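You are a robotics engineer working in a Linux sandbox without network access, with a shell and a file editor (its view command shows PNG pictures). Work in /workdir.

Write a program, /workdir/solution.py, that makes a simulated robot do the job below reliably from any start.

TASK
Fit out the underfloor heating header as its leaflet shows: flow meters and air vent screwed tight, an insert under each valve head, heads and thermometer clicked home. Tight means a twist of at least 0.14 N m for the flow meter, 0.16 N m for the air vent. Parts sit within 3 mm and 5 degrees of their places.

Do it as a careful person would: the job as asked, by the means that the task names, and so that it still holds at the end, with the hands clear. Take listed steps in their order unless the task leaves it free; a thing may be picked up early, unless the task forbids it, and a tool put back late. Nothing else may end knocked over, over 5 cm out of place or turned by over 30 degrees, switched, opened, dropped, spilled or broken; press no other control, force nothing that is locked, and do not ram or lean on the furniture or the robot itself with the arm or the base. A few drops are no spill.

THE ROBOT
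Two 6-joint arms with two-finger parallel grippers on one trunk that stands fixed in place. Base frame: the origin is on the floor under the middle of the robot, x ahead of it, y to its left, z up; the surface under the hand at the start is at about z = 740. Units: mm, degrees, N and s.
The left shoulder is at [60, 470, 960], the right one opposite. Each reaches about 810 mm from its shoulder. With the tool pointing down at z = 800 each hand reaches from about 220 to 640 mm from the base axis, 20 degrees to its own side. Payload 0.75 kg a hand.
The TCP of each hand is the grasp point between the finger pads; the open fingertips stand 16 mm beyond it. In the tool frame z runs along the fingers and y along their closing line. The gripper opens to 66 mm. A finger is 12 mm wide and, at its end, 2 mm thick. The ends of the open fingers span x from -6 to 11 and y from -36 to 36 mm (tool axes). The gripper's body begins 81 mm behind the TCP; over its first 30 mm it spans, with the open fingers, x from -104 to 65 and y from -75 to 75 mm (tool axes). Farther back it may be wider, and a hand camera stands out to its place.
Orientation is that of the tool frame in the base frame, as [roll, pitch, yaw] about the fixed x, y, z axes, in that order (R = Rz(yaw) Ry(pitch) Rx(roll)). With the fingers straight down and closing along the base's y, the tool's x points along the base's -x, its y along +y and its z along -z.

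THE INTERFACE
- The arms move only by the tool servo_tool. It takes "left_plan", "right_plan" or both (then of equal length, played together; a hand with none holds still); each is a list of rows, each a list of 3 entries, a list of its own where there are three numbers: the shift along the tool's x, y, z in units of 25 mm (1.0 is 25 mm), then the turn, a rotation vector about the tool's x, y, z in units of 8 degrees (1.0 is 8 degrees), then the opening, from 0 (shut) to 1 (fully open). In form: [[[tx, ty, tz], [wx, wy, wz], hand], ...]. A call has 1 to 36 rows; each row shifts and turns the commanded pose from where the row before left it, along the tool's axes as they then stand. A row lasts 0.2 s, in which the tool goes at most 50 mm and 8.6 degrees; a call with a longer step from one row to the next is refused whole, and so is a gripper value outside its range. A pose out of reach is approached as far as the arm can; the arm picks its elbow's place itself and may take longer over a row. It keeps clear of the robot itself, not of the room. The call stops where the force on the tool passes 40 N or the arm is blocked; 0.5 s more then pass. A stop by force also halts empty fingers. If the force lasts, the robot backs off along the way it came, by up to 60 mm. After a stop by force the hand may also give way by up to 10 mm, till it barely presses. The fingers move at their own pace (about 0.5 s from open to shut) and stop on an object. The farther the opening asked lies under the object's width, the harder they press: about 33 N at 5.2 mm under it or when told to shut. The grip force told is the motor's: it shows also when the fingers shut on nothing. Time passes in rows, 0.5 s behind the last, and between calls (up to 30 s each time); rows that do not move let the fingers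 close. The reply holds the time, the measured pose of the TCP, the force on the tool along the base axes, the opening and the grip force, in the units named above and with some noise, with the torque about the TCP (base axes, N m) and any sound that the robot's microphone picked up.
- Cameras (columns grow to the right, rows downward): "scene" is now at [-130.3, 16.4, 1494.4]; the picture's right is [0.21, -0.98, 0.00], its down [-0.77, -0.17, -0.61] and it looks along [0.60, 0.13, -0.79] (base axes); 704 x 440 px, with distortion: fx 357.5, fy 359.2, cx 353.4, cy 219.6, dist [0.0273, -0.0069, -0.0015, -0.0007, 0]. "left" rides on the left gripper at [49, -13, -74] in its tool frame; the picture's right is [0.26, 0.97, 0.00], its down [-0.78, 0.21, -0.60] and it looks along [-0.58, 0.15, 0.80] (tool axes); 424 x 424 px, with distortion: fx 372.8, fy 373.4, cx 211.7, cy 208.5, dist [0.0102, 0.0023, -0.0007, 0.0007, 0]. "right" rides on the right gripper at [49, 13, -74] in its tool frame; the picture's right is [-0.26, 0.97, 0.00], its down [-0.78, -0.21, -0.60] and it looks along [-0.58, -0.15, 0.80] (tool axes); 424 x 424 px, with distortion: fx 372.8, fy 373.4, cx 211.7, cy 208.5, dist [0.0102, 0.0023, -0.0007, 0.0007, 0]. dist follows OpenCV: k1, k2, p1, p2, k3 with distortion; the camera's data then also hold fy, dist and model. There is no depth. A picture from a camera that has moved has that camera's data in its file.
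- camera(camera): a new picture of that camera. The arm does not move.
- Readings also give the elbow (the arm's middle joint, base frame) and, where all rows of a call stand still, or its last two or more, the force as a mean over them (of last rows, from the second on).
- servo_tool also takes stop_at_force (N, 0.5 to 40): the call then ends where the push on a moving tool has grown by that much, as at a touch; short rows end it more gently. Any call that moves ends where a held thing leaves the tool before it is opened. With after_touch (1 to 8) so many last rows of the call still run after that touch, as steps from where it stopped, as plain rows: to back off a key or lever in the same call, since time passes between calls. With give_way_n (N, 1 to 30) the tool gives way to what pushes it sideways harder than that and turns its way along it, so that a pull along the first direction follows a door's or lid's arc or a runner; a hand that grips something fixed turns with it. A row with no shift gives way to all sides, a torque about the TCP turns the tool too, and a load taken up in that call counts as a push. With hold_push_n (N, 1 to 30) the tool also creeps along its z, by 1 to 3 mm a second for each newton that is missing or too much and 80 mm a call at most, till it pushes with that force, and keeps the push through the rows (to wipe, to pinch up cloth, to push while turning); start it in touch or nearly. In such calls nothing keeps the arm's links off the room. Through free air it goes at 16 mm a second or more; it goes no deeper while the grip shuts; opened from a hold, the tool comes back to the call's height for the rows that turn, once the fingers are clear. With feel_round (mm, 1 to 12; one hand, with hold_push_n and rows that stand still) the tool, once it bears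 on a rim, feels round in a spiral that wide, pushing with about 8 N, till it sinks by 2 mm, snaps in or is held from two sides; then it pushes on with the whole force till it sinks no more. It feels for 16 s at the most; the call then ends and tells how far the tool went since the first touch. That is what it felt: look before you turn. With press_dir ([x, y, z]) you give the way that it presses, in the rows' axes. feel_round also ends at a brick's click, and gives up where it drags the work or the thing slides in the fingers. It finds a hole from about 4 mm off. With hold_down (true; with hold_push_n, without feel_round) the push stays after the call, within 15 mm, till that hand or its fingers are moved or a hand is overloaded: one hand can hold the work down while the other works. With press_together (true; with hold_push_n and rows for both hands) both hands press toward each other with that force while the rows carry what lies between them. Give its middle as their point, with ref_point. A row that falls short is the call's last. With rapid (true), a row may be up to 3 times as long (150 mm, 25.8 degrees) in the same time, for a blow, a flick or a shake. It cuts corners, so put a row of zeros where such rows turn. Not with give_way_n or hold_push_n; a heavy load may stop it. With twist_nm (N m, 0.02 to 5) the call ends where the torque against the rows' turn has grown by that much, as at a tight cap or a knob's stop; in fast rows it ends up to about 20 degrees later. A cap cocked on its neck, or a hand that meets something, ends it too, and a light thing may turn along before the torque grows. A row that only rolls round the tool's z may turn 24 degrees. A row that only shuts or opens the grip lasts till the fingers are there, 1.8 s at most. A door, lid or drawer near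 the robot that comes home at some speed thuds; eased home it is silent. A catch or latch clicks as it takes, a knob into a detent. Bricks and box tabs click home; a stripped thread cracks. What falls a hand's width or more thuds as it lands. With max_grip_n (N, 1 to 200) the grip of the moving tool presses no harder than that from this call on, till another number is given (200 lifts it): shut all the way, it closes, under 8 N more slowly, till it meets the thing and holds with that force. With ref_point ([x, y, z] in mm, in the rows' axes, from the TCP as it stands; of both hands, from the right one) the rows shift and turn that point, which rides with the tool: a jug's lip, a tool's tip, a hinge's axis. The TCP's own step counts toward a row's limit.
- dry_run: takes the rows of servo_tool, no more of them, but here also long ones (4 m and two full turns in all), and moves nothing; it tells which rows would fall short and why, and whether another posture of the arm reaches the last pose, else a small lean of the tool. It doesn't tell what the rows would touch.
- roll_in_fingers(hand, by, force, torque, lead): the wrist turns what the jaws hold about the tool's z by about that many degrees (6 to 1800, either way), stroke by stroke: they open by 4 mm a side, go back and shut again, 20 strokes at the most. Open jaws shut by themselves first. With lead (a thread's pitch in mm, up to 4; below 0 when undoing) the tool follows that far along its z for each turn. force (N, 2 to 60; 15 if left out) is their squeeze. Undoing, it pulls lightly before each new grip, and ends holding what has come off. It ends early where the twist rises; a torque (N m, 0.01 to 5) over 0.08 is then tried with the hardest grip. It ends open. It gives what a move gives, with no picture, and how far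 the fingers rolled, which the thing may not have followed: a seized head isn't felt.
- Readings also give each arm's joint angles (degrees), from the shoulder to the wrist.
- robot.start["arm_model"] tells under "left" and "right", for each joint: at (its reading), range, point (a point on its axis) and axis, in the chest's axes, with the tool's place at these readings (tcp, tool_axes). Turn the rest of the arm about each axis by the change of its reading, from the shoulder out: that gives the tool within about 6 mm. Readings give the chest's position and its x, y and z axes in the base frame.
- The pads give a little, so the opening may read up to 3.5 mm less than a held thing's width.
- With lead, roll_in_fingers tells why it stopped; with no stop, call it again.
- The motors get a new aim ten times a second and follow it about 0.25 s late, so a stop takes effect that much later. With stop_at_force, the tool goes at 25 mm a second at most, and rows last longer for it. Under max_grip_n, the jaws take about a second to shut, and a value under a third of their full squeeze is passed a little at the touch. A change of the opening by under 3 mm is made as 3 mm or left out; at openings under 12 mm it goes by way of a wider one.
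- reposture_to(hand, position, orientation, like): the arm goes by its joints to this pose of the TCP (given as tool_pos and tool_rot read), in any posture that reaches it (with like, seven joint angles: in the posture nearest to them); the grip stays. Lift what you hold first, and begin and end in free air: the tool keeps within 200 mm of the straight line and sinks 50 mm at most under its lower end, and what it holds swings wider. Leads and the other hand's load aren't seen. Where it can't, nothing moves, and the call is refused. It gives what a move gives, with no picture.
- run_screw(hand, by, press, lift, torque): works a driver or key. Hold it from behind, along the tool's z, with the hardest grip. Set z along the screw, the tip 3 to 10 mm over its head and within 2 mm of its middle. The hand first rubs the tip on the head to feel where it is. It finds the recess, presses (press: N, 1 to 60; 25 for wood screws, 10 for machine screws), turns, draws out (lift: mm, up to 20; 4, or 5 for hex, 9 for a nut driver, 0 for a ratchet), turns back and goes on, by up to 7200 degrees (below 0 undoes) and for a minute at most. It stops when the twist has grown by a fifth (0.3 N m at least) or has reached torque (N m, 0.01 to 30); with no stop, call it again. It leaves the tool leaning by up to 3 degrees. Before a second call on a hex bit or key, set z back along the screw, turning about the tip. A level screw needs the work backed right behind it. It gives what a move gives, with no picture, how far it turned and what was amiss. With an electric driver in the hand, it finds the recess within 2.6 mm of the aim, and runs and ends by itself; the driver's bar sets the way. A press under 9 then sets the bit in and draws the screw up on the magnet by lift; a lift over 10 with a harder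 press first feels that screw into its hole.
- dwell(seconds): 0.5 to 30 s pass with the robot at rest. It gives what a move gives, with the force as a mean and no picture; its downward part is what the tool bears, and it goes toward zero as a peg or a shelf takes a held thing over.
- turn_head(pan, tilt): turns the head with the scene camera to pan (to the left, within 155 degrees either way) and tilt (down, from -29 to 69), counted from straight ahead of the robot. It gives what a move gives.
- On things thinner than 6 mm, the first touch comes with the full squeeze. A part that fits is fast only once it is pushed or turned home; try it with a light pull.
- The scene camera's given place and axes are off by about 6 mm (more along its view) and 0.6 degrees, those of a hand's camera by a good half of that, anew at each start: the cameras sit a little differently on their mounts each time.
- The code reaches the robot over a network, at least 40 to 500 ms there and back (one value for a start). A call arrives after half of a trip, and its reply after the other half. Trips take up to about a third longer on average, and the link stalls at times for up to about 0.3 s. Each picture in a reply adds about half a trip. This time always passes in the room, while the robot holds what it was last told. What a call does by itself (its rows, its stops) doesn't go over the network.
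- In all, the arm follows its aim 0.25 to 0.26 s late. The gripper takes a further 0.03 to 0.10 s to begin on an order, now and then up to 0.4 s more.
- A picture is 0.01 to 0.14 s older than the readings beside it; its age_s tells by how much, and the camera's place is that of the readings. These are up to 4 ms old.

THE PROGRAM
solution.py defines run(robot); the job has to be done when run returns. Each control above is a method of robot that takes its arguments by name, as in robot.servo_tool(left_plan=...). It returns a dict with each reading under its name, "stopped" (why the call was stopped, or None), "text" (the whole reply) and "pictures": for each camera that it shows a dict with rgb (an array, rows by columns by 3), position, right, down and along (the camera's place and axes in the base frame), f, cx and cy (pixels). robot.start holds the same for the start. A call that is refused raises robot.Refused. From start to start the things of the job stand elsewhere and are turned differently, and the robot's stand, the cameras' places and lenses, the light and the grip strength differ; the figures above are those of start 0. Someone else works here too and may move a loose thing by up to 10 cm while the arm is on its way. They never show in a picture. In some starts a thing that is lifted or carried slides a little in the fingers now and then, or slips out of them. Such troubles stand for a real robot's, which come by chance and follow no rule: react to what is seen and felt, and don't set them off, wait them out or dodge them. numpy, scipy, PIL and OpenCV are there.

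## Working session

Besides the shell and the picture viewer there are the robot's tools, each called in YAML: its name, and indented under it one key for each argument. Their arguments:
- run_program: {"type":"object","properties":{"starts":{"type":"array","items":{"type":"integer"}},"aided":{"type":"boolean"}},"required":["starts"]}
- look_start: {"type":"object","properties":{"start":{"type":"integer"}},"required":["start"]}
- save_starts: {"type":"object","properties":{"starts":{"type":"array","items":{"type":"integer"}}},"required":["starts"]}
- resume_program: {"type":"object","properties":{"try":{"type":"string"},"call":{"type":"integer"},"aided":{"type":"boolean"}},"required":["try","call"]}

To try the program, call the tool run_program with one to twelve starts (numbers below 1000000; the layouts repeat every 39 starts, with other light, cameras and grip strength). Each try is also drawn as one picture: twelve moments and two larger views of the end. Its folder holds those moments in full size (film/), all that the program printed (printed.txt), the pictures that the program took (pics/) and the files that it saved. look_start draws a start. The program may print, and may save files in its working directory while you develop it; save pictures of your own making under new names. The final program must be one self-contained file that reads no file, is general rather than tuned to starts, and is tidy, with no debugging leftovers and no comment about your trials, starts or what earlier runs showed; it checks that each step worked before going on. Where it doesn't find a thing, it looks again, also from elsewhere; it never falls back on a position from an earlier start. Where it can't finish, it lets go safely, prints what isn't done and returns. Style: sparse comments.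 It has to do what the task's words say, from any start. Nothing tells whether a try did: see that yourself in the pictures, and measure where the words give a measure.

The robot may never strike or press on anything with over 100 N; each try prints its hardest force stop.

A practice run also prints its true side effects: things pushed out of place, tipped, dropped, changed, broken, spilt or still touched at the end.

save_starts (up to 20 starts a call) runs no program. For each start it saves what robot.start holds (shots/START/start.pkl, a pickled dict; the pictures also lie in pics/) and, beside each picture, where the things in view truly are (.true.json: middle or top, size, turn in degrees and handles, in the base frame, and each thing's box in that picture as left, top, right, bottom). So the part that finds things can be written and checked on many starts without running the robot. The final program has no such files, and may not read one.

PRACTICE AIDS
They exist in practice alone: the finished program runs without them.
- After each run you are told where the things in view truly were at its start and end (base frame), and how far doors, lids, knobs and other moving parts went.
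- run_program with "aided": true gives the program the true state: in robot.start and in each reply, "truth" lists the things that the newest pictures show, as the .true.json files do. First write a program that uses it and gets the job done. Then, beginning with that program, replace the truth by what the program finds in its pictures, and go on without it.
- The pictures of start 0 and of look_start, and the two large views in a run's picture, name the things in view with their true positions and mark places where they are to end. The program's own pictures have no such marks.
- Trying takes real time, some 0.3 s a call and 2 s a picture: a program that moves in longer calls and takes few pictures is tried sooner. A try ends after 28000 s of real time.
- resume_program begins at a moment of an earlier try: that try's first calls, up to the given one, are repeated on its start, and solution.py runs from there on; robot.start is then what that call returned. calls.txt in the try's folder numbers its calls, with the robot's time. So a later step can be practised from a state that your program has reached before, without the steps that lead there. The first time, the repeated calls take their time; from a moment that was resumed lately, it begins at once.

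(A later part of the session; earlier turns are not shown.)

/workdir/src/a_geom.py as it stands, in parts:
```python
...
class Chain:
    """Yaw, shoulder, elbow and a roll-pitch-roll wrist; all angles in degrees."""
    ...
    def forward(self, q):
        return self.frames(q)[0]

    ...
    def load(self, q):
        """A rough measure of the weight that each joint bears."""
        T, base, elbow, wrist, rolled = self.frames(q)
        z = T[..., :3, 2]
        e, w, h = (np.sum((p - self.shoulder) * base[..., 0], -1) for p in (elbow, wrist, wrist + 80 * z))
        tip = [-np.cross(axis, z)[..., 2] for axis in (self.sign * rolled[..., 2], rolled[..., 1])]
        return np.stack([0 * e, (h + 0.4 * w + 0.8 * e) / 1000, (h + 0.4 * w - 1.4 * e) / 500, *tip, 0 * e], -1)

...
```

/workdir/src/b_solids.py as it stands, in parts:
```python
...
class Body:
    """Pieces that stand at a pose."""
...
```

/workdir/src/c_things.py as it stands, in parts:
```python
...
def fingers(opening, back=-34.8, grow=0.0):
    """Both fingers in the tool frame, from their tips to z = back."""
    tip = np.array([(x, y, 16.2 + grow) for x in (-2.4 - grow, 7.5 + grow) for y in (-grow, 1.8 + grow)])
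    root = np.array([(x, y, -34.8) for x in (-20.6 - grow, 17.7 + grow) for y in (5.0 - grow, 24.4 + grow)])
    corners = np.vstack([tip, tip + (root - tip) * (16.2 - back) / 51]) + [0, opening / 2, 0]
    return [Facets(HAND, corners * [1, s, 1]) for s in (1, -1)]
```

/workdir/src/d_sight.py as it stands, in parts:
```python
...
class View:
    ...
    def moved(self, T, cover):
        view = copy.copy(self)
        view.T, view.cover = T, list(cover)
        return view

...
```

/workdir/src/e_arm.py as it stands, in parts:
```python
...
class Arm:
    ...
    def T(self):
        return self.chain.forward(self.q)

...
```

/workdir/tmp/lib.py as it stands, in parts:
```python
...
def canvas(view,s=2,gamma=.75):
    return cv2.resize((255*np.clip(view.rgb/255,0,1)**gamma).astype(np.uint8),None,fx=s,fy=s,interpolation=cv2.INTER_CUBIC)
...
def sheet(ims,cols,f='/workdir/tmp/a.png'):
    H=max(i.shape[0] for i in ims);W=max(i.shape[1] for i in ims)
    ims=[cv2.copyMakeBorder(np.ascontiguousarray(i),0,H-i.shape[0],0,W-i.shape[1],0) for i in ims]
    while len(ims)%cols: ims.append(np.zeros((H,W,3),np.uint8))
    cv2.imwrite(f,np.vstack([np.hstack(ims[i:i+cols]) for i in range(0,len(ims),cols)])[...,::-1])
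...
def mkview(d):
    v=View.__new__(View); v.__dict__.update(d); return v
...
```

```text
truly, at the start (base frame, mm): valve insert middle [274.0, 277.0, 758.0], turned -24.0 degrees; valve insert middle [342.0, 271.0, 759.0], turned -31.0 degrees; valve insert middle [525.0, 292.0, 758.0], turned -8.0 degrees; flow meter middle [542.0, 388.0, 753.0], turned -36.0 degrees; valve head middle [376.0, -228.0, 760.0], turned -16.0 degrees; flow meter middle [311.0, 169.0, 753.0], turned -132.0 degrees; valve head middle [600.0, -200.0, 760.0], turned 165.0 degrees; flow meter middle [553.0, 491.0, 753.0], turned 127.0 degrees; valve head middle [286.0, -31.0, 760.0], turned 159.0 degrees; air vent middle [363.0, -155.0, 756.0], turned -45.0 degrees; thermometer middle [537.0, -286.0, 755.0], turned 18.0 degrees; drilled block middle [395.0, 361.0, 750.0], turned -89.0 degrees; leaflet middle [671.0, 70.0, 873.0], turned -90.0 degrees; drilled block middle [507.0, -185.0, 751.0], turned -90.0 degrees
truly, at the end (base frame, mm): valve insert middle [274.0, 277.0, 758.0], turned -24.0 degrees; valve insert middle [342.0, 271.0, 759.0], turned -31.0 degrees; valve insert middle [525.0, 292.0, 758.0], turned -8.0 degrees; flow meter middle [542.0, 388.0, 753.0], turned -36.0 degrees; valve head middle [376.0, -228.0, 760.0], turned -16.0 degrees; flow meter middle [311.0, 169.0, 753.0], turned -132.0 degrees; valve head middle [600.0, -200.0, 760.0], turned 165.0 degrees; flow meter middle [553.0, 491.0, 753.0], turned 127.0 degrees; valve head middle [286.0, -31.0, 760.0], turned 159.0 degrees; air vent middle [363.0, -155.0, 756.0], turned -45.0 degrees; thermometer middle [537.0, -286.0, 755.0], turned 18.0 degrees; drilled block middle [395.0, 361.0, 750.0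], turned -89.0 degrees; red tray middle [412.0, -480.0, 752.0], turned -90.0 degrees; small flush button middle [352.0, 590.0, 752.0], turned -90.0 degrees; large flush button middle [427.0, 590.0, 752.0], turned -90.0 degrees; blue push rod middle [517.0, 596.0, 781.0], turned -90.0 degrees
4424 [455.26  65.99 740.     0.     0.     0.  ]
fingers 0.5572051180198679
left [ 21.   4. 137.  78.  40. -52.] agree 0.45 hdr [457.7   61.47 741.28  -0.02] off [-0.17 -0.39 -0.88  0.86  0.4  -1.3 ]
left [ 76.  56.  57. -52. 104.  12.] agree 0.44 hdr [455.55  66.56 735.31  -0.39] off [-0.54  0.67 -0.38  1.83  0.41 -3.41]
left [ 33.  59.  31.  30.  96. 117.] agree 0.5 hdr [453.5   67.1  738.85  -0.31] off [-0.54  0.19 -0.07  1.96  0.66 -3.61]
left [ 10.  31.  92.  63.  56. 141.] agree 0.46 hdr [453.32  67.18 738.89  -0.3 ] off [-0.53  0.16 -0.04  2.    0.68 -3.58]
left [  59.    2.  137. -100.   41.    4.] agree 0.52 hdr [453.25  67.21 738.84  -0.31] off [-0.54  0.14  0.01  2.01  0.67 -3.62]
left [  66.    9.  128. -102.   32. -131.] agree 0.52 hdr [453.45  67.03 738.15  -0.3 ] off [-0.53  0.17 -0.02  1.97  0.64 -3.7 ]
left [  73.   47.   54.  -59.   87. -121.] agree 0.52 hdr [453.38  66.98 738.07  -0.28] off [-0.51  0.18 -0.02  1.97  0.66 -3.67]
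fingers 0.5166519759677272 [[-4.37  1.5  -5.24 -0.11 -0.05  0.23]
 [ 0.    0.    0.    0.    0.    0.  ]]
misfit 1.387634065285618
survey [ 55.  26.  71.  -7. 112. -21.] 6.015344851977833
survey [ 20.   6. 100.  -1. 101. -28.] 3.420117702895048
survey [ -2.  38.  52.  28. 110.  34.] 9.919497590032192
fingers 0.8126800983659754
right [ 36.  17. 112.  60.  44. -57.] agree 0.47 hdr [453.88  67.48 738.09  -0.21] off [-0.88  0.08  0.37  1.36  1.63 -0.1 ]
right [ 73.  57.  42. -33.  83.  67.] agree 0.45 hdr [455.22  68.83 738.2   -0.03] off [-0.69  0.29 -0.15  0.96  1.45  0.46]
right [ 30.  34.  75.  61.  59. 102.] agree 0.54 hdr [454.59  68.3  738.62  -0.16] off [-0.62  0.31 -0.17  0.95  1.56  0.57]
right [ 75.  58.  33. -55.  91. -83.] agree 0.48 hdr [454.5   68.21 738.58  -0.18] off [-0.64  0.23 -0.12  0.9   1.54  0.57]
right [  79.   35.   79.  -66.   52. -143.] agree 0.5 hdr [454.53  68.26 738.62  -0.18] off [-0.64  0.23 -0.14  0.91  1.55  0.61]
right [  31.   53.   42.   32.   77. -125.] agree 0.39 hdr [454.59  68.34 738.73  -0.18] off [-0.63  0.18 -0.11  0.92  1.55  0.57]
right [  70.   19.  125. -108.   43.   16.] agree 0.45 hdr [454.41  68.2  738.78  -0.22] off [-0.64  0.15 -0.06  0.95  1.56  0.61]
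fingers 0.7533985754611144 [[-4.34  1.41 -5.36 -0.16 -0.02  0.25]
 [ 1.07  4.47 -5.32 -0.09 -0.23  0.33]]
misfit 1.2888810468409873
survey [ 57.  45.  34.  16. 113.  35.] 9.981668001497638
survey [ 31.  17.  88.  17. 104.   5.] 3.2713396870309115
survey [11. 37. 57. 37. 89. 67.] 11.184945478376678
178.1 13.758416145

start 14: the program ran to its end; ended at 161 s after 53 calls; force stops 0; side effects: none; picture: runs/015_start14/film.png
truly, at the start (base frame, mm): valve insert middle [389.0, 222.0, 758.0], turned -155.0 degrees; valve insert middle [588.0, 262.0, 758.0], turned 180.0 degrees; valve insert middle [321.0, 34.0, 758.0], turned 52.0 degrees; flow meter middle [318.0, 187.0, 753.0], turned -54.0 degrees; valve head middle [642.0, -250.0, 760.0], turned -74.0 degrees; flow meter middle [407.0, 110.0, 756.0], turned 147.0 degrees; valve head middle [327.0, -105.0, 760.0], turned 135.0 degrees; flow meter middle [339.0, 315.0, 753.0], turned 122.0 degrees; valve head middle [666.0, -336.0, 760.0], turned 27.0 degrees; air vent middle [353.0, -244.0, 756.0], turned 72.0 degrees; thermometer middle [436.0, -177.0, 755.0], turned -161.0 degrees; drilled block middle [557.0, -235.0, 751.0], turned -90.0 degrees; red tray middle [462.0, -530.0, 752.0], turned -90.0 degrees; drilled block middle [477.0, 288.0, 750.0], turned -90.0 degrees
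truly, at the end (base frame, mm): valve insert middle [389.0, 222.0, 758.0], turned -155.0 degrees; valve insert middle [588.0, 262.0, 758.0], turned 180.0 degrees; valve insert middle [321.0, 34.0, 758.0], turned 52.0 degrees; flow meter middle [318.0, 187.0, 753.0], turned -54.0 degrees; valve head middle [642.0, -250.0, 760.0], turned -74.0 degrees; flow meter middle [407.0, 110.0, 756.0], turned 147.0 degrees; valve head middle [327.0, -105.0, 760.0], turned 135.0 degrees; flow meter middle [339.0, 315.0, 753.0], turned 122.0 degrees; valve head middle [666.0, -336.0, 760.0], turned 27.0 degrees; air vent middle [353.0, -244.0, 756.0], turned 72.0 degrees; thermometer middle [436.0, -177.0, 755.0], turned -161.0 degrees; small flush button middle [402.0, 540.0, 752.0], turned -90.0 degrees; drilled block middle [477.0, 288.0, 750.0], turned -90.0 degrees; red tray middle [462.0, -530.0, 752.0], turned -90.0 degrees; large flush button middle [477.0, 540.0, 752.0], turned -90.0 degrees; button bezel middle [397.0, 651.0, 746.0], turned -90.0 degrees
eader 0.41584953647539347 [508.43  28.11 740.     0.     0.     0.  ]
fingers 0.925828454586283
left [ 13.  22. 111.  74.  67. -24.] agree 0.48 hdr [507.35  22.66 739.75  -0.1 ] off [-0.67 -0.05  0.23  0.64  0.36  0.73]
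left [  28.   49.   47.   20.   79. -133.] agree 0.51 hdr [508.23  21.5  740.85   0.07] off [-0.41 -0.31  0.31  0.88 -0.19  0.98]
left [ 76.  42.  76. -57.  96. -11.] agree 0.5 hdr [510.04  20.22 740.99   0.14] off [-0.26 -0.01 -0.32  0.67 -0.16  1.41]
left [  53.   11.  125. -100.   37.    0.] agree 0.49 hdr [510.18  20.11 740.51   0.14] off [-0.26  0.07 -0.38  0.68 -0.16  1.42]
left [  61.   18.  114.  -96.   27. -141.] agree 0.5 hdr [510.33  20.03 740.02   0.14] off [-0.25  0.13 -0.44  0.68 -0.19  1.44]
left [ 69.  57.  37. -33.  93.  95.] agree 0.52 hdr [510.34  20.09 739.95   0.13] off [-0.26  0.14 -0.44  0.69 -0.19  1.42]
left [ 19.  54.  51.  61.  74. 117.] agree 0.51 hdr [510.52  20.1  740.23   0.11] off [-0.28  0.12 -0.45  0.69 -0.18  1.38]
fingers 0.803825079801761 [[-0.62  2.64 -1.18  0.18 -0.14 -0.06]
 [ 0.    0.    0.    0.    0.    0.  ]]
misfit 0.7369946223482124
survey [ 43.  37.  54.  14. 113.   5.] 8.351170795958309
survey [ 24.  19.  81.   1. 107. -24.] 3.195976092399681
survey [  7.  44.  33.  17. 110.  45.] 15.1505476606251
fingers 0.9435981059572764
right [ 25.  20. 106.  55.  53. -59.] agree 0.5 hdr [511.05  20.62 740.22   0.18] off [-1.23  0.15 -0.11  2.54 -0.39  2.45]
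right [ 71.  52.  50. -43.  90.  31.] agree 0.53 hdr [511.12  21.   740.39   0.14] off [-0.94 -0.07  0.06  2.34 -0.82  2.8 ]
right [ 65.  22. 101. -82.  47. -69.] agree 0.54 hdr [510.56  20.54 740.49   0.05] off [-0.92 -0.22  0.18  2.38 -0.91  2.79]
right [  71.   28.   89.  -70.   44. -142.] agree 0.52 hdr [510.39  20.4  740.51   0.02] off [-0.92 -0.25  0.22  2.4  -0.89  2.81]
right [ 29.  55.  31.  22.  86. -95.] agree 0.54 hdr [510.34  20.35 740.21  -0.  ] off [-0.9  -0.18  0.19  2.37 -0.85  2.88]
right [29. 59. 31. 47. 83. 76.] agree 0.52 hdr [510.31  20.32 740.18  -0.01] off [-0.91 -0.19  0.21  2.39 -0.86  2.88]
right [ 22.  24. 106.  85.  31. 141.] agree 0.51 hdr [510.27  20.28 739.94  -0.03] off [-0.91 -0.15  0.18  2.41 -0.86  2.9 ]
fingers 0.8529609562701053 [[-0.64  2.62 -1.27  0.16 -0.09 -0.05]
 [-2.36  1.   -2.68 -0.22  0.08  0.05]]
misfit 0.774536962897957
survey [ 42.  40.  49.  26. 108.  43.] 10.244662441346847
survey [ 22.  23.  78.  13. 110.  -3.] 2.8814660143319184
survey [ 7. 35. 55. 28. 80. 92.] 12.752052774232292
160.8 13.161604039

start 15: the program ran to its end; ended at 173 s after 56 calls; force stops 0; side effects: none; picture: runs/015_start15/film.png
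truly, at the start (base frame, mm): valve insert middle [710.0, 271.0, 758.0], turned 146.0 degrees; valve insert middle [599.0, 134.0, 758.0], turned -102.0 degrees; valve insert middle [487.0, 58.0, 758.0], turned -162.0 degrees; flow meter middle [468.0, 259.0, 753.0], turned 160.0 degrees; valve head middle [434.0, -241.0, 760.0], turned -116.0 degrees; flow meter middle [422.0, 126.0, 753.0], turned 68.0 degrees; valve head middle [450.0, -64.0, 760.0], turned 26.0 degrees; flow meter middle [497.0, 178.0, 753.0], turned -71.0 degrees; valve head middle [434.0, -383.0, 760.0], turned -148.0 degrees; air vent middle [563.0, -379.0, 756.0], turned -45.0 degrees; thermometer middle [412.0, -140.0, 755.0], turned -48.0 degrees; drilled block middle [577.0, 238.0, 750.0], turned -90.0 degrees; drilled block middle [657.0, -285.0, 751.0], turned -90.0 degrees
truly, at the end (base frame, mm): valve insert middle [710.0, 271.0, 758.0], turned 146.0 degrees; valve insert middle [599.0, 134.0, 758.0], turned -102.0 degrees; valve insert middle [487.0, 58.0, 758.0], turned -162.0 degrees; flow meter middle [468.0, 259.0, 753.0], turned 160.0 degrees; valve head middle [434.0, -241.0, 760.0], turned -116.0 degrees; flow meter middle [422.0, 126.0, 753.0], turned 68.0 degrees; valve head middle [450.0, -64.0, 760.0], turned 26.0 degrees; flow meter middle [497.0, 178.0, 753.0], turned -71.0 degrees; valve head middle [434.0, -383.0, 760.0], turned -148.0 degrees; air vent middle [563.0, -379.0, 756.0], turned -45.0 degrees; thermometer middle [412.0, -140.0, 755.0], turned -48.0 degrees; small flush button middle [502.0, 490.0, 752.0], turned -90.0 degrees; button bezel middle [497.0, 601.0, 746.0], turned -90.0 degrees; large flush button middle [577.0, 490.0, 752.0], turned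 -90.0 degrees; red tray middle [562.0, -580.0, 752.0], turned -90.0 degrees; drilled block middle [577.0, 238.0, 750.0], turned -90.0 degrees
header 0.341719326621609 [604.37 -31.51 740.     0.     0.     0.  ]
fingers 0.9148169369092987
left [ 26.  29.  96.  63.  42. -26.] agree 0.46 hdr [617.09 -31.04 740.65  -0.74] off [-0.02  0.15 -0.29 -1.42 -2.56 -1.64]
left [ 18.  36.  83.  82.  45. 103.] agree 0.55 hdr [611.72 -28.43 740.83  -0.51] off [ 0.13 -0.91  1.48 -0.7  -3.17 -2.3 ]
left [ 23.  33.  93.  94.  30. 126.] agree 0.55 hdr [612.57 -29.37 741.64  -0.41] off [ 0.28 -0.86  1.21 -0.92 -3.28 -1.8 ]
left [ 60.  58.  34. -47.  86. -38.] agree 0.54 hdr [618.51 -33.99 736.36  -0.28] off [ 0.49  0.74 -0.47 -0.78 -3.48 -1.68]
left [ 65.  58.  40. -54.  86. -38.] agree 0.53 hdr [617.94 -33.83 737.02  -0.25] off [ 0.51  0.54 -0.27 -0.79 -3.52 -1.65]
left [  59.   44.   85. -100.   32. -146.] agree 0.48 hdr [617.74 -33.64 736.94  -0.26] off [ 0.5   0.49 -0.19 -0.77 -3.52 -1.69]
left [ 66.  49.  55. -50.  52. 148.] agree 0.52 hdr [617.75 -33.82 736.92  -0.24] off [ 0.52  0.53 -0.23 -0.73 -3.53 -1.67]
fingers 0.8172049545586142 [[-1.88  1.32  1.46  0.05  0.02 -0.23]
 [ 0.    0.    0.    0.    0.    0.  ]]
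misfit 1.0628052605270242
survey [38. 42. 42. 25. 93. 65.] 16.16033482215
survey [ 16.  37.  49.  19. 109.  44.] 9.48486072828489
survey [  8.  42.  46.  29.  64. 108.] 20.696726136959676
fingers 0.8064828884615619
right [ 31.  20. 105.  32.  28. -32.] agree 0.47 hdr [620.83 -30.3  737.07   0.12] off [-0.78  0.72 -0.54  1.65 -3.02 -2.15]
right [ 66.  42.  79. -68.  77.  -4.] agree 0.5 hdr [620.02 -30.82 737.39   0.01] off [-0.53  0.42 -0.27  0.75 -3.19 -1.  ]
right [35. 57. 32.  5. 82. 14.] agree 0.49 hdr [619.2  -31.48 737.84  -0.06] off [-0.51  0.15  0.05  0.81 -3.39 -0.94]
right [  8.  57.  45.  57.  92. -30.] agree 0.5 hdr [619.96 -30.34 738.23   0.03] off [-0.43  0.27 -0.18  0.58 -3.59 -0.85]
right [ 18.  27. 101.  99.  21. 116.] agree 0.51 hdr [619.32 -30.71 738.62  -0.04] off [-0.44  0.3  -0.24  0.74 -3.25 -0.93]
right [ 14.  54.  46.  57.  61. 130.] agree 0.53 hdr [619.29 -30.7  738.78  -0.03] off [-0.44  0.25 -0.21  0.74 -3.28 -0.94]
right [  56.   28.   90.  -72.   32. -148.] agree 0.51 hdr [619.34 -30.71 738.55  -0.05] off [-0.41  0.29 -0.2   0.76 -3.35 -0.97]
fingers 0.8037026658613312 [[-1.96  1.34  1.13  0.04  0.04 -0.22]
 [-1.16  0.15  0.61 -0.02  0.07 -0.39]]
misfit 1.2788033338711942
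survey [ 35.  43.  35.  19. 108.  48.] 14.385902479375893
survey [  2.  28.  69.  24. 100.  52.] 10.03199381976235
survey [  3.  36.  57.  22.  59. 110.] 21.287790338426472
173.0 13.104576769

start 24: the program ran to its end; ended at 166 s after 54 calls; force stops 0; side effects: none; picture: runs/015_start24/film.png
truly, at the start (base frame, mm): valve insert middle [411.0, 171.0, 758.0], turned -174.0 degrees; valve insert middle [472.0, 218.0, 758.0], turned 114.0 degrees; valve insert middle [401.0, -17.0, 758.0], turned 91.0 degrees; flow meter middle [494.0, 133.0, 753.0], turned 76.0 degrees; valve head middle [504.0, -232.0, 760.0], turned -81.0 degrees; flow meter middle [413.0, 110.0, 753.0], turned -25.0 degrees; valve head middle [489.0, -107.0, 760.0], turned -126.0 degrees; flow meter middle [703.0, 303.0, 753.0], turned -95.0 degrees; valve head middle [423.0, -280.0, 760.0], turned -91.0 degrees; air vent middle [543.0, -315.0, 756.0], turned -148.0 degrees; thermometer middle [566.0, -396.0, 755.0], turned -58.0 degrees; drilled block middle [577.0, 188.0, 750.0], turned -90.0 degrees; drilled block middle [657.0, -335.0, 751.0], turned -90.0 degrees
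truly, at the end (base frame, mm): valve insert middle [411.0, 171.0, 758.0], turned -174.0 degrees; valve insert middle [472.0, 218.0, 758.0], turned 114.0 degrees; valve insert middle [401.0, -17.0, 758.0], turned 91.0 degrees; flow meter middle [494.0, 133.0, 753.0], turned 76.0 degrees; valve head middle [504.0, -232.0, 760.0], turned -81.0 degrees; flow meter middle [413.0, 110.0, 753.0], turned -25.0 degrees; valve head middle [489.0, -107.0, 760.0], turned -126.0 degrees; flow meter middle [703.0, 303.0, 753.0], turned -95.0 degrees; valve head middle [423.0, -280.0, 760.0], turned -91.0 degrees; air vent middle [543.0, -315.0, 756.0], turned -148.0 degrees; thermometer middle [566.0, -396.0, 755.0], turned -58.0 degrees; small flush button middle [502.0, 440.0, 752.0], turned -90.0 degrees; button bezel middle [497.0, 551.0, 746.0], turned -90.0 degrees; large flush button middle [577.0, 440.0, 752.0], turned -90.0 degrees; black bridge middle [582.0, 545.0, 748.0], turned -90.0 degrees; blue push rod middle [667.0, 446.0, 781.0], turned -90.0 degrees
er 0.4021960826472525 [605.91 -82.35 740.     0.     0.     0.  ]
fingers 0.9192498329755763
left [ 40.  28.  97.  62.  27. -11.] agree 0.48 hdr [604.48 -84.14 740.43   0.16] off [-0.06  0.17 -0.4   0.7   0.05  0.04]
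left [ 65.  53.  42. -34.  71.  50.] agree 0.47 hdr [604.98 -82.97 737.64  -0.23] off [-0.51  0.49 -0.31  1.69  0.51 -1.61]
left [46. 53. 31.  3. 80. 24.] agree 0.52 hdr [604.55 -82.85 738.49  -0.2 ] off [-0.49  0.3  -0.16  1.79  0.52 -1.66]
left [ 24.  40.  77.  81.  41. 108.] agree 0.53 hdr [603.98 -82.65 738.4   -0.17] off [-0.49  0.25 -0.14  1.85  0.49 -1.7 ]
left [ 29.  36.  86.  92.  25. 132.] agree 0.53 hdr [603.87 -82.69 738.13  -0.16] off [-0.48  0.26 -0.13  1.85  0.48 -1.67]
left [  62.   50.   56.  -68.   54. -111.] agree 0.54 hdr [603.56 -82.17 738.41  -0.21] off [-0.54  0.14  0.    1.88  0.57 -1.76]
left [  63.   53.   55.  -72.   52. -122.] agree 0.5 hdr [603.58 -82.17 738.23  -0.21] off [-0.55  0.14  0.01  1.89  0.57 -1.78]
fingers 0.8471426168653705 [[-4.17 -0.01 -1.88 -0.13  0.2  -0.06]
 [ 0.    0.    0.    0.    0.    0.  ]]
misfit 0.5992661050048979
survey [ 46.  31.  67.  15.  52. 130.] 16.41760932992403
survey [ 21.  37.  48.  20. 107.  49.] 10.369364644378289
survey [ 14.  40.  50.  27.  60. 112.] 20.69021741085386
fingers 0.8773356607089172
right [ 24.  14. 113.  75.  32.  -1.] agree 0.48 hdr [607.93 -77.97 738.11   0.23] off [ 1.31 -0.25  0.82 -1.02 -2.24  0.74]
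right [  3.  52.  54.  55.  93. -37.] agree 0.45 hdr [610.22 -75.49 738.52   0.49] off [ 1.13  0.32 -0.23 -1.91 -1.59  1.48]
right [  11.   57.   32.   32.   83. -141.] agree 0.45 hdr [609.76 -75.98 738.44   0.44] off [ 1.13  0.24 -0.09 -1.99 -1.66  1.46]
right [ 63.  55.  48. -64.  90. -68.] agree 0.5 hdr [609.54 -76.43 738.24   0.43] off [ 1.11  0.19 -0.03 -2.07 -1.65  1.47]
right [ 35.  12. 113. -94.  19. -56.] agree 0.52 hdr [609.49 -76.54 738.27   0.43] off [ 1.1   0.18 -0.01 -2.08 -1.65  1.44]
right [ 58.  58.  30. -25.  91.  89.] agree 0.45 hdr [609.41 -76.71 738.33   0.44] off [ 1.1   0.19 -0.   -2.06 -1.68  1.44]
right [  6.  33.  89.  69.  46. 149.] agree 0.44 hdr [609.39 -76.68 738.38   0.43] off [ 1.1   0.19 -0.01 -2.05 -1.67  1.43]
fingers 0.7717712771291515 [[-4.14 -0.05 -1.78 -0.13  0.19 -0.06]
 [ 0.56 -2.47  2.09 -0.17  0.14  0.09]]
misfit 0.6432562052636507
survey [ 28.  41.  38.  24. 111.  59.] 9.712963206522415
survey [ 15.  31.  59. -15. 110. -51.] 9.021360106443726
survey [  0.  45.  34.  16.  78. 132.] 15.797666725909274
165.7 12.700376788

start 25: the program ran to its end; ended at 146 s after 54 calls; force stops 0; side effects: none; picture: runs/015_start25/film.png
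truly, at the start (base frame, mm): valve insert middle [451.0, 360.0, 758.0], turned 29.0 degrees; valve insert middle [438.0, 104.0, 758.0], turned -58.0 degrees; valve insert middle [358.0, 100.0, 758.0], turned 39.0 degrees; flow meter middle [599.0, 133.0, 756.0], turned 109.0 degrees; valve head middle [445.0, -58.0, 760.0], turned -99.0 degrees; flow meter middle [366.0, 185.0, 753.0], turned -132.0 degrees; valve head middle [512.0, -296.0, 760.0], turned 126.0 degrees; flow meter middle [359.0, -2.0, 753.0], turned -105.0 degrees; valve head middle [694.0, -403.0, 760.0], turned 67.0 degrees; air vent middle [383.0, -146.0, 756.0], turned -162.0 degrees; thermometer middle [401.0, -323.0, 755.0], turned -2.0 degrees; drilled block middle [527.0, 238.0, 750.0], turned -90.0 degrees
truly, at the end (base frame, mm): valve insert middle [451.0, 360.0, 758.0], turned 29.0 degrees; valve insert middle [438.0, 104.0, 758.0], turned -58.0 degrees; valve insert middle [358.0, 100.0, 758.0], turned 39.0 degrees; flow meter middle [599.0, 133.0, 756.0], turned 109.0 degrees; valve head middle [445.0, -58.0, 760.0], turned -99.0 degrees; flow meter middle [366.0, 185.0, 753.0], turned -132.0 degrees; valve head middle [512.0, -296.0, 760.0], turned 126.0 degrees; flow meter middle [359.0, -2.0, 753.0], turned -105.0 degrees; valve head middle [694.0, -403.0, 760.0], turned 67.0 degrees; air vent middle [383.0, -146.0, 756.0], turned -162.0 degrees; thermometer middle [401.0, -323.0, 755.0], turned -2.0 degrees; small flush button middle [452.0, 490.0, 752.0], turned -90.0 degrees; large flush button middle [527.0, 490.0, 752.0], turned -90.0 degrees; button bezel middle [447.0, 601.0, 746.0], turned -90.0 degrees; red tray middle [512.0, -580.0, 752.0], turned -90.0 degrees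; drilled block middle [527.0, 238.0, 750.0], turned -90.0 degrees
header 0.40505133719706526 [555.32 -24.74 740.     0.     0.     0.  ]
fingers 0.9042396177158599
left [ 57.  21. 100. -43.  42.  17.] agree 0.47 hdr [553.58 -31.8  739.34   0.7 ] off [ 0.32 -0.33  0.63  1.32  0.2  -0.61]
left [ 73.  58.  45. -60. 101. -25.] agree 0.48 hdr [556.79 -32.51 739.96   0.02] off [-0.51 -0.3   0.16  2.35 -0.21 -2.89]
left [  66.   39.   70.  -65.   53. -136.] agree 0.53 hdr [556.6  -32.18 739.1    0.01] off [-0.51 -0.22  0.13  2.43 -0.23 -2.94]
left [  63.   39.   95. -104.   35. -139.] agree 0.45 hdr [558.02 -32.58 737.9   -0.13] off [-0.65  0.04  0.01  2.27 -0.48 -2.97]
left [ 22.  56.  37.  41.  97. -39.] agree 0.52 hdr [557.96 -32.77 737.96  -0.11] off [-0.63  0.09 -0.05  2.24 -0.45 -2.93]
left [18. 58. 36. 63. 91. 48.] agree 0.53 hdr [557.9  -32.69 738.16  -0.11] off [-0.63  0.05 -0.02  2.27 -0.44 -2.96]
left [ 25.  26. 106. 109.  30. 111.] agree 0.52 hdr [557.81 -32.72 738.28  -0.09] off [-0.62  0.06 -0.05  2.28 -0.41 -2.96]
fingers 0.8250686151319533 [[ 1.5  -1.87 -6.16 -0.23  0.37  0.1 ]
 [ 0.    0.    0.    0.    0.    0.  ]]
misfit 0.6310839999506331
survey [ 48.  42.  36.   9. 112.   4.] 13.501944389798506
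survey [ 17.  28.  67.  14. 111.  16.] 6.32615466217411
survey [ 9. 38. 50. 22. 77. 97.] 17.665339626708406
fingers 0.8706120188791223
right [21. 24. 94. 71. 47. 65.] agree 0.58 hdr [554.5  -35.99 738.25  -0.47] off [ 0.12 -0.1   0.58 -0.96  1.18  0.7 ]
right [ 15.  49.  49.  56.  77. 104.] agree 0.57 hdr [556.14 -34.34 738.26  -0.29] off [ 0.28  0.34 -0.29 -1.78  1.22  1.53]
right [ 62.  55.  38. -36.  68. 145.] agree 0.55 hdr [556.63 -33.87 738.57  -0.22] off [ 0.33  0.34 -0.47 -1.89  1.08  1.63]
right [ 72.  40.  85. -65.  81.   1.] agree 0.52 hdr [556.44 -33.75 738.96  -0.26] off [ 0.36  0.25 -0.36 -1.83  1.13  1.71]
right [  54.   18.  112. -107.   25.  -81.] agree 0.58 hdr [556.62 -33.48 739.06  -0.25] off [ 0.36  0.29 -0.47 -1.81  1.16  1.77]
right [ 17.  59.  33.  32.  97. -82.] agree 0.5 hdr [556.58 -33.3  739.52  -0.26] off [ 0.34  0.32 -0.53 -1.81  1.16  1.73]
right [  23.   18.  107.   40.   33. -111.] agree 0.49 hdr [556.3  -33.38 740.    -0.29] off [ 0.36  0.24 -0.44 -1.84  1.17  1.78]
fingers 0.79750926146592 [[ 1.5  -1.77 -6.45 -0.22  0.39  0.11]
 [-2.91  1.   -4.37  0.09 -0.38 -0.16]]
misfit 1.1107283173134177
survey [ 42.  43.  37.  13. 116.  20.] 7.955510025908316
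survey [ 15.  29.  69.   9. 115. -10.] 2.7814056348870344
survey [  1.  36.  58.  29.  70. 111.] 15.161819640772286
146.4 13.37644693

start 29: the program ran to its end; ended at 177 s after 59 calls; force stops 0; side effects: none; picture: runs/015_start29/film.png
truly, at the start (base frame, mm): valve insert middle [698.0, 213.0, 758.0], turned 4.0 degrees; valve insert middle [509.0, -7.0, 758.0], turned -125.0 degrees; valve insert middle [575.0, 363.0, 758.0], turned -69.0 degrees; flow meter middle [692.0, 285.0, 753.0], turned -163.0 degrees; valve head middle [556.0, -210.0, 760.0], turned 81.0 degrees; flow meter middle [413.0, 4.0, 753.0], turned -76.0 degrees; valve head middle [433.0, -108.0, 760.0], turned 172.0 degrees; flow meter middle [504.0, 74.0, 753.0], turned -103.0 degrees; valve head middle [439.0, -195.0, 760.0], turned -24.0 degrees; air vent middle [578.0, -300.0, 756.0], turned -97.0 degrees; thermometer middle [511.0, -285.0, 755.0], turned -178.0 degrees; drilled block middle [577.0, 238.0, 750.0], turned -90.0 degrees
truly, at the end (base frame, mm): valve insert middle [698.0, 213.0, 758.0], turned 4.0 degrees; valve insert middle [509.0, -7.0, 758.0], turned -125.0 degrees; valve insert middle [575.0, 363.0, 758.0], turned -69.0 degrees; flow meter middle [692.0, 285.0, 753.0], turned -163.0 degrees; valve head middle [556.0, -210.0, 760.0], turned 81.0 degrees; flow meter middle [413.0, 4.0, 753.0], turned -76.0 degrees; valve head middle [433.0, -108.0, 760.0], turned 172.0 degrees; flow meter middle [504.0, 74.0, 753.0], turned -103.0 degrees; valve head middle [439.0, -195.0, 760.0], turned -24.0 degrees; air vent middle [578.0, -300.0, 756.0], turned -97.0 degrees; thermometer middle [511.0, -285.0, 755.0], turned -178.0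 degrees; small flush button middle [502.0, 490.0, 752.0], turned -90.0 degrees; button bezel middle [497.0, 601.0, 746.0], turned -90.0 degrees; large flush button middle [577.0, 490.0, 752.0], turned -90.0 degrees; drilled block middle [577.0, 238.0, 750.0], turned -90.0 degrees; red tray middle [562.0, -580.0, 752.0], turned -90.0 degrees
header 0.3544329497974471 [609.16 -37.86 740.     0.     0.     0.  ]
fingers 0.8383159003072451
left [ 49.  28.  96. -86.  33. -21.] agree 0.45 hdr [607.41 -33.71 741.07  -0.33] off [-0.28  0.56 -1.06  0.14  0.16  1.76]
left [ 63.  57.  36. -41.  87.   2.] agree 0.42 hdr [602.84 -30.39 739.01   0.  ] off [ 0.15  0.04  0.29 -0.51  0.83  3.04]
left [ 22.  56.  35.  40.  91. -30.] agree 0.47 hdr [603.28 -29.87 737.01  -0.12] off [ 0.04  0.21  0.25 -0.36  0.78  2.84]
left [17. 40. 78. 70. 68. -8.] agree 0.47 hdr [603.28 -29.74 736.88  -0.13] off [ 0.04  0.21  0.27 -0.35  0.77  2.83]
left [ 21.  42.  65.  60.  44. 132.] agree 0.51 hdr [603.2  -29.71 736.86  -0.13] off [ 0.04  0.16  0.32 -0.36  0.62  2.81]
left [ 65.  50.  53. -49.  52. 148.] agree 0.45 hdr [603.26 -29.7  736.8   -0.13] off [ 0.04  0.18  0.3  -0.37  0.63  2.82]
left [  58.   45.   84. -100.   31. -147.] agree 0.42 hdr [603.28 -29.61 736.68  -0.14] off [ 0.03  0.19  0.31 -0.37  0.62  2.78]
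fingers 0.765991166545121 [[-5.84 -2.28 -1.68 -0.15  0.43  0.09]
 [ 0.    0.    0.    0.    0.    0.  ]]
misfit 0.6048262173786632
survey [ 37.  47.  31.  28. 107.  63.] 14.877549910861504
survey [ 16.  33.  57.  19. 105.  42.] 9.769937257457482
survey [  8.  36.  56.  31.  60. 104.] 20.091231289363776
fingers 0.8299484164574961
right [ 33.  18. 108.  32.  26. -30.] agree 0.48 hdr [611.   -21.25 736.54   0.74] off [ 1.78  0.83 -0.17 -1.86 -2.98  3.01]
right [  8.  52.  54.  57.  89. -33.] agree 0.49 hdr [610.45 -21.49 737.3    0.69] off [ 1.86  0.65 -0.31 -2.69 -2.52  3.9 ]
right [ 50.  58.  32. -22.  91.  11.] agree 0.51 hdr [609.76 -22.37 737.48   0.64] off [ 1.81  0.46 -0.09 -2.87 -2.58  4.15]
right [ 68.  42.  80. -67.  78.  -3.] agree 0.52 hdr [609.67 -22.62 737.4    0.64] off [ 1.77  0.44 -0.07 -2.87 -2.59  4.11]
right [ 20.  55.  36.  46.  70. 127.] agree 0.55 hdr [609.64 -22.66 737.46   0.65] off [ 1.79  0.43 -0.06 -2.84 -2.57  4.1 ]
right [ 18.  25. 104. 104.  21. 111.] agree 0.53 hdr [609.81 -22.55 737.38   0.67] off [ 1.78  0.43 -0.07 -2.86 -2.6   4.07]
right [  58.   27.   91.  -72.   33. -147.] agree 0.51 hdr [609.86 -22.57 737.25   0.68] off [ 1.79  0.47 -0.1  -2.85 -2.61  4.07]
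fingers 0.81385172204178 [[-5.84 -2.35 -1.63 -0.16  0.41  0.08]
 [-2.24  0.95  2.02 -0.15 -0.11  0.12]]
misfit 0.7517167831840914
survey [ 31.  48.  31.  37. 109.  61.] 11.752929352333243
survey [ 3. 27. 70. 24. 99. 52.] 9.938574746553385
survey [  4.  35.  58.  22.  59. 111.] 21.093298478758694
177.2 12.935137377

start 36: the program ran to its end; ended at 175 s after 52 calls; force stops 0; side effects: none; picture: runs/015_start36/film.png
truly, at the start (base frame, mm): valve insert middle [323.0, 174.0, 758.0], turned 43.0 degrees; valve insert middle [615.0, 398.0, 758.0], turned -43.0 degrees; valve insert middle [512.0, 407.0, 758.0], turned 140.0 degrees; flow meter middle [339.0, 380.0, 753.0], turned -159.0 degrees; valve head middle [291.0, -172.0, 760.0], turned -101.0 degrees; flow meter middle [655.0, 321.0, 753.0], turned -156.0 degrees; valve head middle [320.0, -25.0, 760.0], turned -110.0 degrees; flow meter middle [310.0, 281.0, 753.0], turned 66.0 degrees; valve head middle [423.0, -210.0, 760.0], turned -1.0 degrees; air vent middle [493.0, -211.0, 756.0], turned 167.0 degrees; thermometer middle [336.0, -301.0, 755.0], turned -25.0 degrees; drilled block middle [477.0, 288.0, 750.0], turned -90.0 degrees; drilled block middle [550.0, -264.0, 751.0], turned -103.0 degrees; leaflet middle [721.0, 20.0, 873.0], turned -90.0 degrees
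truly, at the end (base frame, mm): valve insert middle [323.0, 174.0, 758.0], turned 43.0 degrees; valve insert middle [615.0, 398.0, 758.0], turned -43.0 degrees; valve insert middle [512.0, 407.0, 758.0], turned 140.0 degrees; flow meter middle [339.0, 380.0, 753.0], turned -159.0 degrees; valve head middle [291.0, -172.0, 760.0], turned -101.0 degrees; flow meter middle [655.0, 321.0, 753.0], turned -156.0 degrees; valve head middle [320.0, -25.0, 760.0], turned -110.0 degrees; flow meter middle [310.0, 281.0, 753.0], turned 66.0 degrees; valve head middle [423.0, -210.0, 760.0], turned -1.0 degrees; air vent middle [493.0, -211.0, 756.0], turned 167.0 degrees; thermometer middle [336.0, -301.0, 755.0], turned -25.0 degrees; small flush button middle [402.0, 540.0, 752.0], turned -90.0 degrees; drilled block middle [477.0, 288.0, 750.0], turned -90.0 degrees; red tray middle [462.0, -530.0, 752.0], turned -90.0 degrees; large flush button middle [477.0, 540.0, 752.0], turned -90.0 degrees; button bezel middle [397.0, 651.0, 746.0], turned -90.0 degrees
er 0.45238408433789495 [513.25  23.81 740.     0.     0.     0.  ]
fingers 0.8087326790499257
left [ 12.  23. 109.  74.  68. -24.] agree 0.49 hdr [507.65  21.31 739.64   0.6 ] off [ 0.3  -0.14  0.07 -0.58  0.43  0.42]
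left [  29.   52.   42.   20.   82. -132.] agree 0.49 hdr [505.52  24.17 736.49   0.21] off [-0.24  0.39  0.16 -0.8   1.08 -0.5 ]
left [ 76.  44.  72. -57.  97. -13.] agree 0.48 hdr [505.34  23.41 736.91   0.28] off [-0.2   0.32  0.22 -0.67  1.08 -0.45]
left [ 54.  11. 123. -98.  37.  -2.] agree 0.5 hdr [505.38  23.   737.61   0.32] off [-0.17  0.35  0.06 -0.69  1.23 -0.43]
left [  61.   18.  114.  -97.   27. -141.] agree 0.49 hdr [505.43  23.44 738.02   0.26] off [-0.21  0.32  0.06 -0.7   1.31 -0.49]
left [ 69.  58.  35. -33.  94.  94.] agree 0.48 hdr [505.58  23.24 738.01   0.27] off [-0.21  0.38 -0.   -0.69  1.33 -0.49]
left [ 19.  54.  51.  61.  75. 117.] agree 0.45 hdr [505.54  23.25 737.88   0.27] off [-0.21  0.35  0.04 -0.68  1.3  -0.47]
fingers 0.7656126047114256 [[-3.62 -3.67  0.86 -0.34  0.18 -0.06]
 [ 0.    0.    0.    0.    0.    0.  ]]
misfit 1.15957687302918
survey [ 43.  36.  56.  14. 112.   5.] 8.446825572677067
survey [ 23.  18.  82.   1. 107. -25.] 2.890100569794438
survey [  4.  48.  31.  24. 116.  47.] 14.863150789273497
fingers 0.7942146229824356
right [ 25.  18. 108.  55.  53. -60.] agree 0.46 hdr [506.6   24.26 737.85   0.41] off [ 1.07  0.23  0.22 -1.18 -1.62  0.98]
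right [ 72.  52.  51. -43.  90.  32.] agree 0.47 hdr [507.52  25.09 737.84   0.55] off [ 0.97  0.62 -0.38 -1.44 -1.19  1.08]
right [ 32.  58.  30.  20.  92. -80.] agree 0.48 hdr [506.58  24.21 738.33   0.43] off [ 0.97  0.34 -0.09 -1.3  -1.29  1.04]
right [  72.   28.   89.  -69.   45. -142.] agree 0.48 hdr [506.66  24.15 738.12   0.46] off [ 0.97  0.4  -0.18 -1.33 -1.26  1.04]
right [ 67.  20. 113. -80.  54.   3.] agree 0.46 hdr [506.64  24.08 738.12   0.47] off [ 0.96  0.37 -0.14 -1.31 -1.27  1.01]
right [ 22.  39.  64.  58.  68. 103.] agree 0.52 hdr [506.7   24.07 738.03   0.48] off [ 0.96  0.33 -0.1  -1.31 -1.31  1.02]
right [ 22.  23. 107.  85.  31. 141.] agree 0.46 hdr [506.76  24.09 737.92   0.5 ] off [ 0.95  0.33 -0.09 -1.31 -1.32  1.02]
fingers 0.7896067964212174 [[-3.65 -3.67  0.95 -0.32  0.16 -0.07]
 [-0.41  0.01  5.84 -0.03 -0.17 -0.08]]
misfit 0.9688670602306085
survey [ 42.  40.  48.  26. 109.  44.] 10.009678098641096
survey [ 22.  23.  77.  13. 112.  -2.] 2.522262102058855
survey [ 7. 35. 54. 28. 81. 93.] 12.647418384844048
174.5 13.21085793
```

```bash
cd /workdir && cat >> tmp/lib.py <<'E'
def survey_data(s,run='015'):
    x,guess,log,truth,start,cal,H=pickle.load(open(f'/workdir/runs/{run}_start{s}/log.pkl','rb'))
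    out=[]; things={}
    for tag,name,d,ang,w,tr in log:
        d=dict(d); d['rgb']=d['rgb'].astype(np.float32); v=mkview(d)
        for t in tr or []: things[tuple(t['centre'])]=t
        if tag!='scene':
            off,m=cal[name=='right']; T=Chain(start['arm_model'][name],start['chest position']).forward(ang+off); v=v.moved(T@m,[Body(fingers(w,-62,.5),T)])
        out.append((tag,v))
    return out,list(things.values()),H,start,cal
E
cat > tmp/s1.py <<'E'
exec(open('/workdir/tmp/lib.py').read())
ims=[]
for s in map(int,sys.argv[1:]):
    V,things,H,_,_=survey_data(s)
    ims+=[canvas(v,.75,1) for t,v in V if t=='survey']
sheet(ims,6)
E
python3 tmp/s1.py 0 3 9 15 36
```

```text
(no output)
```

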